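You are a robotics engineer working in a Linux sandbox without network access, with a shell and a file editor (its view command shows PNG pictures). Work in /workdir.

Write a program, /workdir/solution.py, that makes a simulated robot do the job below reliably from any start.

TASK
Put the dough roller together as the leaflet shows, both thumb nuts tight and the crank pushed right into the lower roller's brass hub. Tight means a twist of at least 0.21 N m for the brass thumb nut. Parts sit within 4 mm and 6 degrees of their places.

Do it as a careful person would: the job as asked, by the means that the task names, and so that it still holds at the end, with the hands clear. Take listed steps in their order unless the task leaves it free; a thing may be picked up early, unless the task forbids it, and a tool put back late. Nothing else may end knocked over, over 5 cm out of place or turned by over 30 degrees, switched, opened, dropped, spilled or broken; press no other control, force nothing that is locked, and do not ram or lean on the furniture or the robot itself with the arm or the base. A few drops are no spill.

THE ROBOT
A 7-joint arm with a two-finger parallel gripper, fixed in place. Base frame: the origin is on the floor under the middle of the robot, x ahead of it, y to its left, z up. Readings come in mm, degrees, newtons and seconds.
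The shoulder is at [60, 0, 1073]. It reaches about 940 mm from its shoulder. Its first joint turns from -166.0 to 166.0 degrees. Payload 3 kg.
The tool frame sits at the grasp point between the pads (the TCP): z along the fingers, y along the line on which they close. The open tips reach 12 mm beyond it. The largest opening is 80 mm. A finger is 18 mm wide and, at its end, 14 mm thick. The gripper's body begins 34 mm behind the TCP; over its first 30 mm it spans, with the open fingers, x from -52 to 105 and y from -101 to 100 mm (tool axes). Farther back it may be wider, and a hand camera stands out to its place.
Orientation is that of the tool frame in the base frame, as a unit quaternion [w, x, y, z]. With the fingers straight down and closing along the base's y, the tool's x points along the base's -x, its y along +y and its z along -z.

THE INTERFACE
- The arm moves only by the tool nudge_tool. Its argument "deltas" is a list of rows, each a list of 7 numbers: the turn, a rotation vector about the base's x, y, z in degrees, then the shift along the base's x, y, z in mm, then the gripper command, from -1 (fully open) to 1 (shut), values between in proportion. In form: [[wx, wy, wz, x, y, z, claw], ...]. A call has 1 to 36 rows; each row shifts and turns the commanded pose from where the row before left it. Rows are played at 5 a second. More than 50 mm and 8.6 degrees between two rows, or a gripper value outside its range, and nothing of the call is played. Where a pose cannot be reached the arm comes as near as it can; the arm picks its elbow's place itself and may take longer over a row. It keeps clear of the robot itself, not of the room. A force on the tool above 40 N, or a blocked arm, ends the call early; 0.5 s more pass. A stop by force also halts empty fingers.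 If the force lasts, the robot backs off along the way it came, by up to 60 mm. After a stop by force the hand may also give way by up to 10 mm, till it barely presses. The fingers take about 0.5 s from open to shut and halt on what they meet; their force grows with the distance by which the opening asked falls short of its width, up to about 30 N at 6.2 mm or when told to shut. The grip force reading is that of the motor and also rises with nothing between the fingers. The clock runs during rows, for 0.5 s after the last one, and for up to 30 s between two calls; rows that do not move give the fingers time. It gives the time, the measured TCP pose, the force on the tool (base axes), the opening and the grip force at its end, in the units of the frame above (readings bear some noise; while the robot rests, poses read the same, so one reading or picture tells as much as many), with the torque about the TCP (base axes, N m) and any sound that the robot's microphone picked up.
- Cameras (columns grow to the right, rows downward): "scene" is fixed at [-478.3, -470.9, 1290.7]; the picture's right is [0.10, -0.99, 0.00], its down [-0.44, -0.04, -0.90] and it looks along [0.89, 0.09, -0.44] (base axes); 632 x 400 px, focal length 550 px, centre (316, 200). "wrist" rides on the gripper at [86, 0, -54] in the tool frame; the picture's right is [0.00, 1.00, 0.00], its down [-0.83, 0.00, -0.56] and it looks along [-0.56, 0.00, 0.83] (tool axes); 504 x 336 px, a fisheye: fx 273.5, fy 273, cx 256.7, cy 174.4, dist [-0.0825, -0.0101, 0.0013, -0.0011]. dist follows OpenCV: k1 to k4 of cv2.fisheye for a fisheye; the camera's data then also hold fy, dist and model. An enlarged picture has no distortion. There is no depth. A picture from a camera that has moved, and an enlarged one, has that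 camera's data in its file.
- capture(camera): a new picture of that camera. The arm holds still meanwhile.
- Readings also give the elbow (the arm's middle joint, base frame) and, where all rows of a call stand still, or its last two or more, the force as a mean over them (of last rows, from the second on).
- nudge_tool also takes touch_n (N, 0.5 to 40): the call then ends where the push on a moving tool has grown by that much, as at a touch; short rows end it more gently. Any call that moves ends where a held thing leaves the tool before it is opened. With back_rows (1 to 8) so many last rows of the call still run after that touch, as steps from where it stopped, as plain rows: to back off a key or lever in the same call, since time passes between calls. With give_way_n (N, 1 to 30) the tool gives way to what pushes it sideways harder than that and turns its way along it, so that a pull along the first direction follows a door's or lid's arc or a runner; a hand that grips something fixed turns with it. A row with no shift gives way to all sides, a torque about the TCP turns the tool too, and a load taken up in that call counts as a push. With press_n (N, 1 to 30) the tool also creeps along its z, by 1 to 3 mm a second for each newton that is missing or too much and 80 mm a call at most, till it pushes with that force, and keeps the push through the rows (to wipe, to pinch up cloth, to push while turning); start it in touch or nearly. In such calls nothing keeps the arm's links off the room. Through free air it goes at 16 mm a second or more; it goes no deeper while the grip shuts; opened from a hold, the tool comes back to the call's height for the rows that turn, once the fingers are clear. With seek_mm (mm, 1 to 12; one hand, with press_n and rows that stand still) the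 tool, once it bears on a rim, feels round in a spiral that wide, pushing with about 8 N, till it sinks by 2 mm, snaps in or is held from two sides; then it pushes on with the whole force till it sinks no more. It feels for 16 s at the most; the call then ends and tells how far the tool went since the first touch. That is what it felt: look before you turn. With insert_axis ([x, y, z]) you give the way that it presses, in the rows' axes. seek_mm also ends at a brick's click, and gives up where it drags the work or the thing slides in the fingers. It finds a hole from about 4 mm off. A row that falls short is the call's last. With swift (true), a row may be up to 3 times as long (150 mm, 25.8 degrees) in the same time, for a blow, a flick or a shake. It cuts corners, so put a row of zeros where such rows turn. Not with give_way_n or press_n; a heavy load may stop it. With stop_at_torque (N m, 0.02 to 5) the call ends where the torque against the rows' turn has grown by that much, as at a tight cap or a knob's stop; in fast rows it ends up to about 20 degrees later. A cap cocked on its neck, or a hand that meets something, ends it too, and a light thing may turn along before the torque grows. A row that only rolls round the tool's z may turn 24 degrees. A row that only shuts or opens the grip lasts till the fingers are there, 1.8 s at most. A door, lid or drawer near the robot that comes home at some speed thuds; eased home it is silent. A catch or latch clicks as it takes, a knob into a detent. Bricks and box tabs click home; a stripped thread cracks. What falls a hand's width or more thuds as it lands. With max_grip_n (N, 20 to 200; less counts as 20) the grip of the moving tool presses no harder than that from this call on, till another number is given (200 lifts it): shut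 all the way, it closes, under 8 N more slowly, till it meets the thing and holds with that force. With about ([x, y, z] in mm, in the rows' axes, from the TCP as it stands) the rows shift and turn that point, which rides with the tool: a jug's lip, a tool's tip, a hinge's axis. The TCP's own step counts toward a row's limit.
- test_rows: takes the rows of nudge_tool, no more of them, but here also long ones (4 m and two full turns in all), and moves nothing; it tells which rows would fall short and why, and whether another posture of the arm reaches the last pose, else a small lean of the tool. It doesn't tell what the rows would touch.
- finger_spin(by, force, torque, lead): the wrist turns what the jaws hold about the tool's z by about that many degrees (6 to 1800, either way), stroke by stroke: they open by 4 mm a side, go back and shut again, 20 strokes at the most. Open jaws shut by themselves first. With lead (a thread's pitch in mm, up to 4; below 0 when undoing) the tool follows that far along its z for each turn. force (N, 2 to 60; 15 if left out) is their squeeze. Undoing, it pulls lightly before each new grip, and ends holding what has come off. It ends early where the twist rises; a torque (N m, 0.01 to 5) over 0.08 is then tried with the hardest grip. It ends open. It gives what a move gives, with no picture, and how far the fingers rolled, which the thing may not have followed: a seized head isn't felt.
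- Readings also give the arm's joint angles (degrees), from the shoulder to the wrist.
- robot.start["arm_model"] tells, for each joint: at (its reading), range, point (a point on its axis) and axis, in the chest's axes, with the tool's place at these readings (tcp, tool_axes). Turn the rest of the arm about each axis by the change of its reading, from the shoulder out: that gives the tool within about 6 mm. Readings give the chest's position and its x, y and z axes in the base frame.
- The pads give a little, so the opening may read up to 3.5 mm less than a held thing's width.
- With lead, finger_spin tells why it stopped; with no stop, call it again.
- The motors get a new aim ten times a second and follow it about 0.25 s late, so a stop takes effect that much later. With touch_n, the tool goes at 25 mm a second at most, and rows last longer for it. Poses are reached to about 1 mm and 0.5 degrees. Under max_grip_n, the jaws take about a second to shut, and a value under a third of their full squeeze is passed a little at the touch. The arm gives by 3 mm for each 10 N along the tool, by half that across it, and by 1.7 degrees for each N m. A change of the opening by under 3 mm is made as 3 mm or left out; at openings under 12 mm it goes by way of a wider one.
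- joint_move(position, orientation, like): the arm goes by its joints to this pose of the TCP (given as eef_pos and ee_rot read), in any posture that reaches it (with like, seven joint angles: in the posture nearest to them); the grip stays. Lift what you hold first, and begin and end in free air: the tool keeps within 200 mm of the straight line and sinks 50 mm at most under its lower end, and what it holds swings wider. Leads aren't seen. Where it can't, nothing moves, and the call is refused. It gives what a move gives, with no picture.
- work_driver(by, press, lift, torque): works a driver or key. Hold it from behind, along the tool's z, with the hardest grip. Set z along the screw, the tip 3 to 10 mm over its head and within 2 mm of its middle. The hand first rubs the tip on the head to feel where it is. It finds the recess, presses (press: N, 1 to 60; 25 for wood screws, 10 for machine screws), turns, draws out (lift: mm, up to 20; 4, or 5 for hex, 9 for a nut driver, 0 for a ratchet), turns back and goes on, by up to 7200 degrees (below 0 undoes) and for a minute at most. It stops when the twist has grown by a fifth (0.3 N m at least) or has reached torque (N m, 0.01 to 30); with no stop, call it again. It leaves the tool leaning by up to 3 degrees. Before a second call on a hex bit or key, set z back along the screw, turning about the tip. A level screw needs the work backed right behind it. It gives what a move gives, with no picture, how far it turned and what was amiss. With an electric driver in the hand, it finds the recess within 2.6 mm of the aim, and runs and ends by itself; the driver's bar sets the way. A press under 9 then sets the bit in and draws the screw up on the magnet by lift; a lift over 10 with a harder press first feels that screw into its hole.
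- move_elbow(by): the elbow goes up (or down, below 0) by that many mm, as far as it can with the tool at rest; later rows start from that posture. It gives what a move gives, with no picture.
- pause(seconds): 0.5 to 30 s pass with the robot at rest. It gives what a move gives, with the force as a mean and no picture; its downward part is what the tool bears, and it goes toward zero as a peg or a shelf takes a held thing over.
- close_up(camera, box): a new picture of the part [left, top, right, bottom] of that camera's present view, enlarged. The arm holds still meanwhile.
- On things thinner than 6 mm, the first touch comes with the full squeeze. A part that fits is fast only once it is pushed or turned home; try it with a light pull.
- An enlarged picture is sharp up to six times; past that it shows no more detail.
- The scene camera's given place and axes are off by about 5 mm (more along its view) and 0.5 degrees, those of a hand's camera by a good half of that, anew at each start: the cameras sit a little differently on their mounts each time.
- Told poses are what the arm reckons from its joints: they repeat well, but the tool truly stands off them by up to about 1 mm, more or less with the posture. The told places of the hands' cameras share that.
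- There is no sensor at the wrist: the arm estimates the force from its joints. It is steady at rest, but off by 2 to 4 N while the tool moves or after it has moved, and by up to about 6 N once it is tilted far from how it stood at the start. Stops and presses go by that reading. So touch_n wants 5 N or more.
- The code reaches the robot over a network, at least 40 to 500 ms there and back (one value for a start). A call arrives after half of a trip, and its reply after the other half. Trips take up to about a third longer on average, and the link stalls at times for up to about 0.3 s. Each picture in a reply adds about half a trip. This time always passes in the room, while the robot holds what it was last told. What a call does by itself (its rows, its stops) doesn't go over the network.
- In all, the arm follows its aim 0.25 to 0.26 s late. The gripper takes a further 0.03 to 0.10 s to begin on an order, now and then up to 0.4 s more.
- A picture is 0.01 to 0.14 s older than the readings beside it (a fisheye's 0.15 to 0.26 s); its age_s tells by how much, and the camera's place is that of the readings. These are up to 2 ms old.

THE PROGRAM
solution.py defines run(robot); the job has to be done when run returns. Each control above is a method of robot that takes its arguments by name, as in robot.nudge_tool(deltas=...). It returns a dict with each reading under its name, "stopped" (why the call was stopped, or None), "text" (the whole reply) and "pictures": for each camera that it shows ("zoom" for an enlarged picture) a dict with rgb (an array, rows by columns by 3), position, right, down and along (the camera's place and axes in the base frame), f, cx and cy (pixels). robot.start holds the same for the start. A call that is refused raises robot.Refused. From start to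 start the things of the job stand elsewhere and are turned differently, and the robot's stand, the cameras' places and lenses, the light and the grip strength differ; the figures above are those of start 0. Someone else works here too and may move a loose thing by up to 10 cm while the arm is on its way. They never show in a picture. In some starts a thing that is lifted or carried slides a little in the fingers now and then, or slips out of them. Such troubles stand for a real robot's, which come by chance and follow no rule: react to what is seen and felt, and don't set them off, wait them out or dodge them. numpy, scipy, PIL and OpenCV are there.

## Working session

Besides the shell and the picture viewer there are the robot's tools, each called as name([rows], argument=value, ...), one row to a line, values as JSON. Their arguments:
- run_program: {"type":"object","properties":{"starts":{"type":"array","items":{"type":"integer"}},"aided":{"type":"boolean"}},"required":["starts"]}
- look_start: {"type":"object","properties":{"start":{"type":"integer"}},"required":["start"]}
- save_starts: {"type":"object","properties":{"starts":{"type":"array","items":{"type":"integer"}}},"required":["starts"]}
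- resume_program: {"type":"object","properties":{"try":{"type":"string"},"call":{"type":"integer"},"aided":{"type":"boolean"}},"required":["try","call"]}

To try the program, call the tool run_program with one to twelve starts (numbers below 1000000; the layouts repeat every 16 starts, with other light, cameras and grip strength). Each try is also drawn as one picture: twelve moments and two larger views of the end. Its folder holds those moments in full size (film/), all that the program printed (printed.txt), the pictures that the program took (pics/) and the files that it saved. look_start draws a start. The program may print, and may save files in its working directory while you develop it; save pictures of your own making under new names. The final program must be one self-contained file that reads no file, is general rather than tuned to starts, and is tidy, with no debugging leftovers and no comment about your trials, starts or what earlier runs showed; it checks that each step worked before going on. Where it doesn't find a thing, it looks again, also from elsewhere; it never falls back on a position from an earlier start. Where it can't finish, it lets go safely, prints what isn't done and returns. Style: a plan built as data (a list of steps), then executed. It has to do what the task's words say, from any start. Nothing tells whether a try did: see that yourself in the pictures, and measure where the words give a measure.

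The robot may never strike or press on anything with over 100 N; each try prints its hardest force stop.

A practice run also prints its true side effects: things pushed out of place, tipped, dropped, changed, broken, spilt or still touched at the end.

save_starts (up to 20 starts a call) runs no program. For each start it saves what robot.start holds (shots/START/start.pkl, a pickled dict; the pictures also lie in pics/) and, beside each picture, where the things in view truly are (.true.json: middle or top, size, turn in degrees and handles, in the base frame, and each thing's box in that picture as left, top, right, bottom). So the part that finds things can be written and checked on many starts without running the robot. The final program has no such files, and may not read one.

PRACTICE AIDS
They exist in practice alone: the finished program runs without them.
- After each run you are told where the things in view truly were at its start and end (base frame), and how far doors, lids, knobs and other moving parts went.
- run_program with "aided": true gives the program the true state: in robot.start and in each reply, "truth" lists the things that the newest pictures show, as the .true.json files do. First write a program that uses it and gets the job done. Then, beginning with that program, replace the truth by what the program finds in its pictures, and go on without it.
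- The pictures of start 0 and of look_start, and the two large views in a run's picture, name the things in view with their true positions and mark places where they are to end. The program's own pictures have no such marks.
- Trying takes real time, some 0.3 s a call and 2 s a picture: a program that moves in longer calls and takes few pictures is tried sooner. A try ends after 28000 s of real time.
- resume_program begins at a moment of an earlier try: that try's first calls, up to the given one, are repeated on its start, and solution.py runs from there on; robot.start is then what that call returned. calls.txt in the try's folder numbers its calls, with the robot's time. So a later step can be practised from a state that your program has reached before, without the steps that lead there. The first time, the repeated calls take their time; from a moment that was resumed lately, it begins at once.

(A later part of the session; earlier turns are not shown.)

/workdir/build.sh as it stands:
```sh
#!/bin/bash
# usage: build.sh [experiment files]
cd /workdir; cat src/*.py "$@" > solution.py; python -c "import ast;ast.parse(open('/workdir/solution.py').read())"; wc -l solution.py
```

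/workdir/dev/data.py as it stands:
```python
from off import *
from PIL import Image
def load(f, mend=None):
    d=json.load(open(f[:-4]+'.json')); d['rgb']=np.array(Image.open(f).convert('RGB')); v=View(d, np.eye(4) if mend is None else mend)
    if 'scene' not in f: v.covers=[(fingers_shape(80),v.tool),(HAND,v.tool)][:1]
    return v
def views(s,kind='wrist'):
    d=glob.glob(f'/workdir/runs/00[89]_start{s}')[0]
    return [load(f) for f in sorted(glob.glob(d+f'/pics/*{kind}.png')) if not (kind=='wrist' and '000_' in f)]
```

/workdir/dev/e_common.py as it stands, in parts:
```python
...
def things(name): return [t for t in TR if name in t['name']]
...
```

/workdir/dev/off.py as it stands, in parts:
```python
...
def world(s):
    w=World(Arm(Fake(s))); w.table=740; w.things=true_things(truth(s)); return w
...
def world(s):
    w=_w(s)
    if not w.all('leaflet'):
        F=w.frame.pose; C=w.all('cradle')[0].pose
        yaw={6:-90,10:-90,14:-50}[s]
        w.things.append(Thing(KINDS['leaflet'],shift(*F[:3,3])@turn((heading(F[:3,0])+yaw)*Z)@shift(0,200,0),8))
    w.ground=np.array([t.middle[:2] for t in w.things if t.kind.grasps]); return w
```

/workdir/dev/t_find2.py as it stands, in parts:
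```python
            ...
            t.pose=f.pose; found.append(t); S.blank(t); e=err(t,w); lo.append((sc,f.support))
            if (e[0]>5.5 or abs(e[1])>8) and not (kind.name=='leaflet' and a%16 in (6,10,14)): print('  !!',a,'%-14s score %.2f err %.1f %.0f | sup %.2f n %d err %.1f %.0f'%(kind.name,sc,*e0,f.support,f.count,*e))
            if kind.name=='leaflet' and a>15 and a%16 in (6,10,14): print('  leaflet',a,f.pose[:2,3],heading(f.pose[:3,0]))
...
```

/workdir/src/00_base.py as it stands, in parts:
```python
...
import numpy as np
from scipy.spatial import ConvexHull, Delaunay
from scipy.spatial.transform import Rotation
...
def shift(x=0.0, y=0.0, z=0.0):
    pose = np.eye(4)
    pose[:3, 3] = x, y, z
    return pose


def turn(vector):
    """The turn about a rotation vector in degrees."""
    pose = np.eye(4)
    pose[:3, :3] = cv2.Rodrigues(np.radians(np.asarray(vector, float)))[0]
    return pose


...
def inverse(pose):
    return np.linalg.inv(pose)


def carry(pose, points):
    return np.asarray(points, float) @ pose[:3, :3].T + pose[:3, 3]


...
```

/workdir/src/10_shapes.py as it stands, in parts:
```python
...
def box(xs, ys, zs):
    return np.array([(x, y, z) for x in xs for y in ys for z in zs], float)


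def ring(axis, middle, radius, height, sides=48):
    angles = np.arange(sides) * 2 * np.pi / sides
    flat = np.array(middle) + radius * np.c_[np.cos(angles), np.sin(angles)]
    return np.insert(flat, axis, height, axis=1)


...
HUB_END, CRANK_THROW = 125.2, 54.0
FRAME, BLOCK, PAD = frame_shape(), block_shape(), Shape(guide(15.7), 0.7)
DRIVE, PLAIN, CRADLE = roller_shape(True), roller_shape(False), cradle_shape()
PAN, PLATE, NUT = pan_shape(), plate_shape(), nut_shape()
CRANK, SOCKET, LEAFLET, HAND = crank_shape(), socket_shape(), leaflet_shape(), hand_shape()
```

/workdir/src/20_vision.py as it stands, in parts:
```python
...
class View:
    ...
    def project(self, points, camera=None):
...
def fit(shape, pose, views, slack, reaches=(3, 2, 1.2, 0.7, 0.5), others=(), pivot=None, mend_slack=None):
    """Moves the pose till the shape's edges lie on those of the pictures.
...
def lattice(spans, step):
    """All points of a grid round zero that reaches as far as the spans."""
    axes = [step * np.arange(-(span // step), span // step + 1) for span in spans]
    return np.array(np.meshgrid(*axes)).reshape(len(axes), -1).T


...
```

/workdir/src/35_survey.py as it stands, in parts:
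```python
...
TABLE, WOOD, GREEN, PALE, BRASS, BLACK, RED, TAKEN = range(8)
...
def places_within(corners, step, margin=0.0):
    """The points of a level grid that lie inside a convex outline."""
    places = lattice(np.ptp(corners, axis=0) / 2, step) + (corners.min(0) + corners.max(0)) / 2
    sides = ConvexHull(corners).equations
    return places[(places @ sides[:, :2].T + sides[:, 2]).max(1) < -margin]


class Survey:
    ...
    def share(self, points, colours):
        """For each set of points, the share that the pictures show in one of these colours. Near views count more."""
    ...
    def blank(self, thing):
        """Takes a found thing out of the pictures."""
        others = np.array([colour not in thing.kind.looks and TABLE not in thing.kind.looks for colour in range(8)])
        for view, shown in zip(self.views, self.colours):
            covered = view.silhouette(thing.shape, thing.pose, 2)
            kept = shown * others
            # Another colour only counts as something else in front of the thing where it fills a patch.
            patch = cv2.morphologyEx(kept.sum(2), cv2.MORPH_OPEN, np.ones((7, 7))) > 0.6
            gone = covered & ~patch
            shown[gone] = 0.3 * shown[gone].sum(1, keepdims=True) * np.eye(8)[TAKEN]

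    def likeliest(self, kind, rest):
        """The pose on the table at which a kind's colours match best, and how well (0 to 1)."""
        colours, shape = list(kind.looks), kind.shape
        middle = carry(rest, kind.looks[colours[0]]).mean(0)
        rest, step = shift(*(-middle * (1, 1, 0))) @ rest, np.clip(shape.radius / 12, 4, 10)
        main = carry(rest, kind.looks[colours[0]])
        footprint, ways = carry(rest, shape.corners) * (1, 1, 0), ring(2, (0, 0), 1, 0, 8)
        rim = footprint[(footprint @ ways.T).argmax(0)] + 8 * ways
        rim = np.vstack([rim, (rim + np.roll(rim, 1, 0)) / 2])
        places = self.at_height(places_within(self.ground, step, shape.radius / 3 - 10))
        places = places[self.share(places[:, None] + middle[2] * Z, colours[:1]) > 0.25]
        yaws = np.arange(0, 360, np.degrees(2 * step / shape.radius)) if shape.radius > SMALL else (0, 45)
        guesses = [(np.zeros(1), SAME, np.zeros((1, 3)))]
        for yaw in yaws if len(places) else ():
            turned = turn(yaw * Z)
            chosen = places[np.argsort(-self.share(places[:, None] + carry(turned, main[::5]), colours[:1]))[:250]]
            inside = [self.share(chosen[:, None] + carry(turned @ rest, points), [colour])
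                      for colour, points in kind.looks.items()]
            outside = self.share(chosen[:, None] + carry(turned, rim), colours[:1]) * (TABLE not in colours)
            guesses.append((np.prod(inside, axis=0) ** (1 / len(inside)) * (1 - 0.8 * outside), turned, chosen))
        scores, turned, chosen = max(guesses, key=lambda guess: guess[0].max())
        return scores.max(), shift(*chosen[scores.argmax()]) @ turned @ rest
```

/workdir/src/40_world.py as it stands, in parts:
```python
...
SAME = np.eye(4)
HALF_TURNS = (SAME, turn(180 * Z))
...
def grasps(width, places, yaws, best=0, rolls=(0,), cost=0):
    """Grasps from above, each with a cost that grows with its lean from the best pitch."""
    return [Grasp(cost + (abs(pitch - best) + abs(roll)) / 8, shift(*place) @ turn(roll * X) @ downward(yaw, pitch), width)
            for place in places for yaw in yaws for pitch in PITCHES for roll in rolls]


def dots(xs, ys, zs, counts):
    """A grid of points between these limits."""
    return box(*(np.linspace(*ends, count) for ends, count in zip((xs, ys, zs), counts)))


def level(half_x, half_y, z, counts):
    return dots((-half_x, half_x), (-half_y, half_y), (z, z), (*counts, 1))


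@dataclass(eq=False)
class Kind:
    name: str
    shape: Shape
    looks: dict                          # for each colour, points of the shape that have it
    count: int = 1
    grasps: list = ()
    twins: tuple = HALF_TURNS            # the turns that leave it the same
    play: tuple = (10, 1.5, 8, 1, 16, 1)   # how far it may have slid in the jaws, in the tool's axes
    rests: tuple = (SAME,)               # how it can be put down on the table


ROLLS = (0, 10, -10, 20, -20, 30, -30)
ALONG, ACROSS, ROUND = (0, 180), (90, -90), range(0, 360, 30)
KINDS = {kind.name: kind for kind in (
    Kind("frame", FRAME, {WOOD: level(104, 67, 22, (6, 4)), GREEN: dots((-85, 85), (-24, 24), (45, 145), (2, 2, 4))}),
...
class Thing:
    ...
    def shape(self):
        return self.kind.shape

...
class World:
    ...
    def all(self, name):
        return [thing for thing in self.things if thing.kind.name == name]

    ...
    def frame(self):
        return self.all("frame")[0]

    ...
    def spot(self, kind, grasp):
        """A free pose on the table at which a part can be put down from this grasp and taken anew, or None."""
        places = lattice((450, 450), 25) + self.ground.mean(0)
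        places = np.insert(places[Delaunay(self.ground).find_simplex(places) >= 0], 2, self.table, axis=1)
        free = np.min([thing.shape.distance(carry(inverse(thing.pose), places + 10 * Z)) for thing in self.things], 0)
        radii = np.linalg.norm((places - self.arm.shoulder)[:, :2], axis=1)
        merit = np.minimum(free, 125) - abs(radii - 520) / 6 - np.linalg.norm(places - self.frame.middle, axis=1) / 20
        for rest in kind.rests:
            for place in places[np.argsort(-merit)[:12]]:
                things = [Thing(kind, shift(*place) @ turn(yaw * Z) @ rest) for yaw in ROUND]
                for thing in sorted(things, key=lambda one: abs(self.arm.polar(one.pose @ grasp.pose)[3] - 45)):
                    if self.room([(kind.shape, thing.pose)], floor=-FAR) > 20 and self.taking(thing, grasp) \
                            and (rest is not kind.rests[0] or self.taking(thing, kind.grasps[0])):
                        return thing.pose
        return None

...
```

View /tmp/a.png

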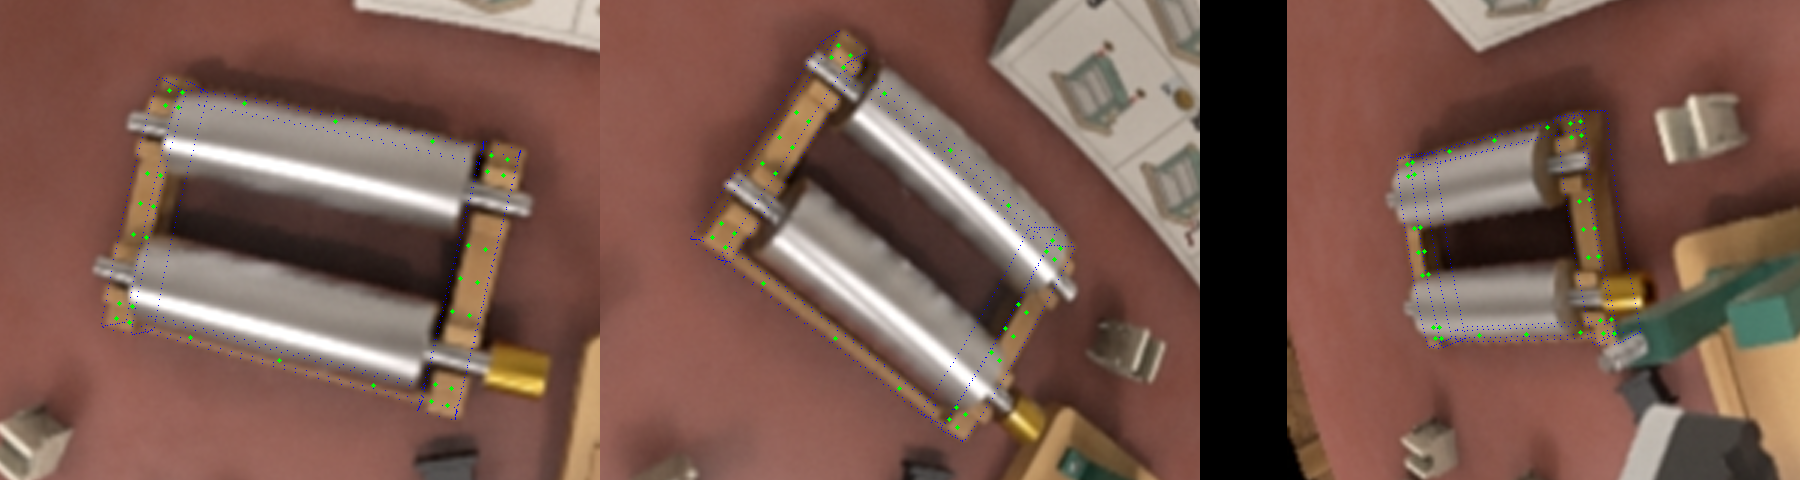

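```bash
cd /workdir && python - <<'E'
s=open('src/00_base.py').read()
s=s.replace("ConvexHull, Delaunay","ConvexHull, KDTree")
open('src/00_base.py','w').write(s)
s=open('src/40_world.py').read()
a=s.index("KINDS = {"); b=s.index("@dataclass(eq=False)\nclass Thing")
s=s[:a]+'''BOARD = np.outer((10, 45), (0, 0.55, 1))[:, None]
KINDS = {kind.name: kind for kind in (
    Kind("frame", FRAME, [(WOOD, level(104, 67, 22, (6, 4))), (GREEN, dots((-85, 85), (-24, 24), (45, 145), (2, 2, 4)))]),
    Kind("leaflet", LEAFLET, [(PALE, np.vstack(level(180, 0, 0, (9, 1)) + BOARD)),
                              (PALE, np.vstack(level(200, 0, 0, (2, 1)) + BOARD)),
                              (TABLE, level(200, 0, 0, (7, 1)) - 12 * Y), (TABLE, level(225, 12, 0, (2, 3)))], twins=(SAME,)),
    Kind("bridge plate", PLATE, [(GREEN, level(90, 29, 6, (7, 3)))], 1, grasps(13.8, [(0, 0, 21)], ALONG)),
    Kind("flour pan", PAN, [(PALE, level(70, 51, 12, (6, 4)))], 1,
         grasps(2.5, box((0,), (-54, 54), (19,)), ALONG) + grasps(2.5, box((-25, 25), (-54, 54), (19,)), ALONG, cost=1.5)
         + grasps(2.5, box((-73, 73), (0,), (19,)), ACROSS, cost=2), play=(8, 2, 5, 8, 8, 2)),
    Kind("cradle", CRADLE, [(WOOD, box((-88, -80, 80, 88), (-60, -52, -16, 0, 16, 52, 60), (24,)))]),
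    Kind("drive roller", DRIVE, [(PALE, level(64, 9, 6, (7, 2))), (BRASS, level(8, 4, 0, (3, 2)) + 112 * X)], 1,
         grasps(44.4, [(0, 0, 3)], ALONG, 16, ROLLS) + grasps(44.4, [(26, 0, 3)], ALONG, 4, ROLLS, cost=2),
         tuple(turn(roll * X) for roll in ROLLS), rests=(shift(z=22.5),)),
    Kind("plain roller", PLAIN, [(PALE, level(64, 9, 6, (7, 2))), (PALE, box((-94, -82, 82, 94), (0,), (2,)))], 1,
         grasps(44.4, [(0, 0, 3)], ALONG, 8, ROLLS),
         tuple(turn(roll * X) @ half for roll in ROLLS for half in HALF_TURNS), rests=(shift(z=22.5),)),
    Kind("crank", CRANK, [(RED, level(18, 3, 2, (5, 2)) + (58, CRANK_THROW, 0)),
                          (PALE, np.vstack([box((5, 14, 23), (0,), (0,)), box((32,), (0, 12, 24, 36), (0,))]))], 1,
         grasps(15.0, box((52,), (CRANK_THROW,), (5, 7)), ALONG) + grasps(4.2, [(32.1, 27, 6)], ACROSS, cost=2),
         tuple(turn(roll * X) for roll in range(0, 360, 90)), (8, 1.5, 6, 14, 10, 1), (shift(z=8),)),
    Kind("bearing block", BLOCK, [(PALE, dots((-8, 8), (-9, 9), (6, 40), (2, 2, 4)))], 4,
         grasps(24.8, [(0, 0, 42)], ACROSS) + grasps(23.7, [(0, 0, 47)], ALONG, cost=2)),
    Kind("pressure pad", PAD, [(BLACK, dots((-8, 8), (-9, 9), (4, 13), (3, 3, 2)))], 2,
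         grasps(24.2, [(0, 0, 21)], ACROSS) + grasps(31.5, box((-9, 9), (0,), (16,)), ALONG, cost=2)),
    Kind("thumb nut", NUT, [(BRASS, ring(2, (0, 0), 9, 14, 10))], 2, grasps(28.8, [(0, 0, 16)], ROUND),
         tuple(turn(yaw * Z) for yaw in ROUND), (8, 1.5, 6, 1, 16, 0)),
)}


'''+s[b:]
s=s.replace("looks: dict                          # for each colour, points of the shape that have it","looks: list                          # (colour, points in the shape's axes that show it)")
s=s.replace('''        places = lattice((450, 450), 25) + self.ground.mean(0)
        places = np.insert(places[Delaunay(self.ground).find_simplex(places) >= 0], 2, self.table, axis=1)
''','''        places = np.insert(places_within(self.ground, 35, kind.shape.radius + 40), 2, self.table, axis=1)
''')
open('src/40_world.py','w').write(s)
s=open('src/35_survey.py').read()
s=s.replace("        others = np.array([colour not in thing.kind.looks and TABLE not in thing.kind.looks for colour in range(8)])\n","        own = [colour for colour, _ in thing.kind.looks]\n        others = ~np.isin(range(8), own) & (TABLE not in own)\n")
s=s.replace('''        colours, shape = list(kind.looks), kind.shape
        middle = carry(rest, kind.looks[colours[0]]).mean(0)
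''','''        colours, shape = [colour for colour, _ in kind.looks], kind.shape
        middle = carry(rest, kind.looks[0][1]).mean(0)
''')
s=s.replace("main = carry(rest, kind.looks[colours[0]])","main = carry(rest, kind.looks[0][1])")
s=s.replace('''        places = places[self.share(places[:, None] + middle[2] * Z, colours[:1]) > 0.25]
''','''        showing = places[self.share(places[:, None] + middle[2] * Z, colours[:1]) > 0.25]
        hollow = np.linalg.norm(main[:, :2], axis=1).min()
        places = places[KDTree(showing).query(places, distance_upper_bound=hollow + 1)[0] < np.inf]
''')
s=s.replace("for colour, points in kind.looks.items()]","for colour, points in kind.looks]")
s=s.replace("carry(turned, main[::5])","carry(turned, few)").replace("        guesses = [(np.zeros(1)","        few = np.vstack([main[np.linspace(0, len(main) - 1, 6).astype(int)]])\n        guesses = [(np.zeros(1)")
s=s.replace("np.vstack([main[np.linspace(0, len(main) - 1, 6).astype(int)]])","main[np.linspace(0, len(main) - 1, 6).astype(int)]")
s=s.replace('''            chosen = places[np.argsort(-self.share(places[:, None] + carry(turned, few), colours[:1]))[:250]]
''','''            rough = self.share(places[:, None] + carry(turned, few), colours[:1])
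            chosen = places[np.argsort(-rough)[:400]]
            if TABLE in colours:
                rough *= self.share(places[:, None] + carry(turned @ rest, kind.looks[-1][1][::3]), [TABLE])
                chosen = places[np.argsort(-rough)[:100]]
''')
open('src/35_survey.py','w').write(s)
s=open('dev/off.py').read()
a=s.index("        F=w.frame.pose"); b=s.index("    w.ground=")
s=s[:a]+'''        x,y,yaw={6:(624.8,620.4,-43.2),10:(563.9,724.7,-45.8),14:(482.1,670.2,-46)}[s]
        w.things.append(Thing(KINDS['leaflet'],shift(x,y,740)@turn(yaw*Z),8))
'''+"    w.ground=carry(w.all('leaflet')[0].pose,box((-520,520),(-420,150),(0,)))[:,:2]; return w\n"
open('dev/off.py','w').write(s)
E
sed -i 's/ and not (kind.name==.leaflet. and a%16 in (6,10,14))//; /print(.  leaflet/d; s/e\[0\]>5.5/e[0]>7/' dev/t_find2.py
./build.sh; cd dev; (python t_find2.py 18 22 26 3 > /tmp/p1.txt & python t_find2.py 30 23 29 8 > /tmp/p2.txt; wait; cat /tmp/p1.txt /tmp/p2.txt)
```

```text
1082 solution.py
18 frame 0.70/0.17/0.56 leafl 0.90/0.58/0.70 bridg 0.79/0.07/0.48 flour 0.72/0.50/0.42 cradl 0.67/0.32/0.44 drive 0.73/0.33/0.77 plain 0.69/0.37/0.63 crank 0.89/0.00/0.62 beari 0.72/0.39/0.52 press 0.64/0.28/0.54 thumb 0.74/0.24/0.50 t 42
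22 frame 0.74/0.13/0.50 leafl 0.85/0.60/0.61 bridg 0.81/0.00/0.54 flour 0.68/0.46/0.72 cradl 0.62/0.35/0.42 drive 0.64/0.36/0.63 plain 0.63/0.38/0.55 crank 0.65/0.00/0.55 beari 0.66/0.29/0.45 press 0.61/0.29/0.56 thumb 0.77/0.22/0.56 t 43
  !! 26 flour pan      score 0.67 err 5.2 -3 | sup 0.68 n 1553 err 8.5 1
26 frame 0.65/0.13/0.50 leafl 0.88/0.57/0.82 bridg 0.78/0.04/0.55 flour 0.67/0.47/0.68 cradl 0.60/0.41/0.46 drive 0.69/0.31/0.50 plain 0.63/0.43/0.54 crank 0.66/0.15/0.53 beari 0.74/0.44/0.51 press 0.65/0.26/0.54 thumb 0.59/0.18/0.56 t 43
  !! 3 leaflet        score 0.81 err 8.4 0 | sup 0.83 n 516 err 7.2 -0
  !! 3 flour pan      score 0.72 err 22.1 -90 | sup 0.30 n 1557 err 24.2 82
3 frame 0.76/0.19/0.55 leafl 0.81/0.63/0.83 bridg 0.85/0.00/0.58 flour 0.72/0.51/0.30 cradl 0.58/0.29/0.56 drive 0.67/0.35/0.72 plain 0.67/0.34/0.59 crank 0.82/0.00/0.69 beari 0.71/0.51/0.58 press 0.74/0.31/0.62 thumb 0.89/0.26/0.52 t 27
30 frame 0.67/0.09/0.51 leafl 0.91/0.57/0.67 bridg 0.81/0.03/0.60 flour 0.68/0.50/0.57 cradl 0.63/0.36/0.48 drive 0.71/0.32/0.64 plain 0.68/0.43/0.51 crank 0.87/0.00/0.59 beari 0.68/0.40/0.54 press 0.71/0.31/0.56 thumb 0.85/0.18/0.51 t 43
23 frame 0.69/0.14/0.72 leafl 0.82/0.57/0.55 bridg 0.91/0.00/0.68 flour 0.62/0.47/0.43 cradl 0.62/0.34/0.43 drive 0.65/0.36/0.63 plain 0.65/0.38/0.60 crank 0.79/0.00/0.66 beari 0.69/0.39/0.51 press 0.73/0.21/0.58 thumb 0.85/0.23/0.76 t 45
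  !! 29 cradle         score 0.57 err 5.9 4 | sup 0.44 n 1609 err 9.5 -3
29 frame 0.75/0.15/0.61 leafl 0.88/0.60/0.89 bridg 0.80/0.00/0.81 flour 0.72/0.56/0.70 cradl 0.57/0.29/0.44 drive 0.77/0.34/0.73 plain 0.68/0.39/0.63 crank 0.84/0.00/0.61 beari 0.72/0.46/0.53 press 0.70/0.30/0.62 thumb 0.75/0.15/0.72 t 42
8 frame 0.77/0.17/0.65 leafl 0.82/0.71/0.87 bridg 0.86/0.00/0.90 flour 0.74/0.60/0.58 cradl 0.59/0.33/0.53 drive 0.72/0.27/0.80 plain 0.62/0.43/0.74 crank 0.79/0.00/0.76 beari 0.68/0.29/0.61 press 0.80/0.28/0.72 thumb 0.84/0.16/0.72 t 25
```

```bash
cd /workdir/dev && python - <<'E'
from t_find import *
ims=[]
for s in (0,1,2,8,11,13,15,4):
    w=world(s); F=w.frame.pose; vs=views(s,'zoom')
    f=fit(FRAME,F,vs,(5,5,3,.05,.05,3),(5,4,3,2,1.2,.8,.6),mend_slack=(3,3,4,.4,.4,.4)); F=f.pose; row=[]
    for side in (-1,1):
        g=np.stack(np.meshgrid(np.arange(-112,112,.5),[75*side],np.arange(30,-6,-.5),indexing='ij'),-1)[:,0].transpose(1,0,2)
        v=max(vs,key=lambda v:side*carry(inverse(F),v.eye)[1]); e=carry(inverse(F),v.eye)
        im=cv2.remap(v.rgb,v.project(carry(F,g)).astype(np.float32),None,cv2.INTER_LINEAR)[...,::-1].copy()
        cv2.putText(im,'%d side %d ang %.0f'%(s,side,np.degrees(np.arctan2(side*e[1]-75,e[2]))),(2,12),0,.4,(255,255,255)); row.append(im)
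    ims.append(np.hstack(row))
cv2.imwrite('/tmp/a.png',np.vstack(ims)); print('ok')
E
```

```text
ok
```

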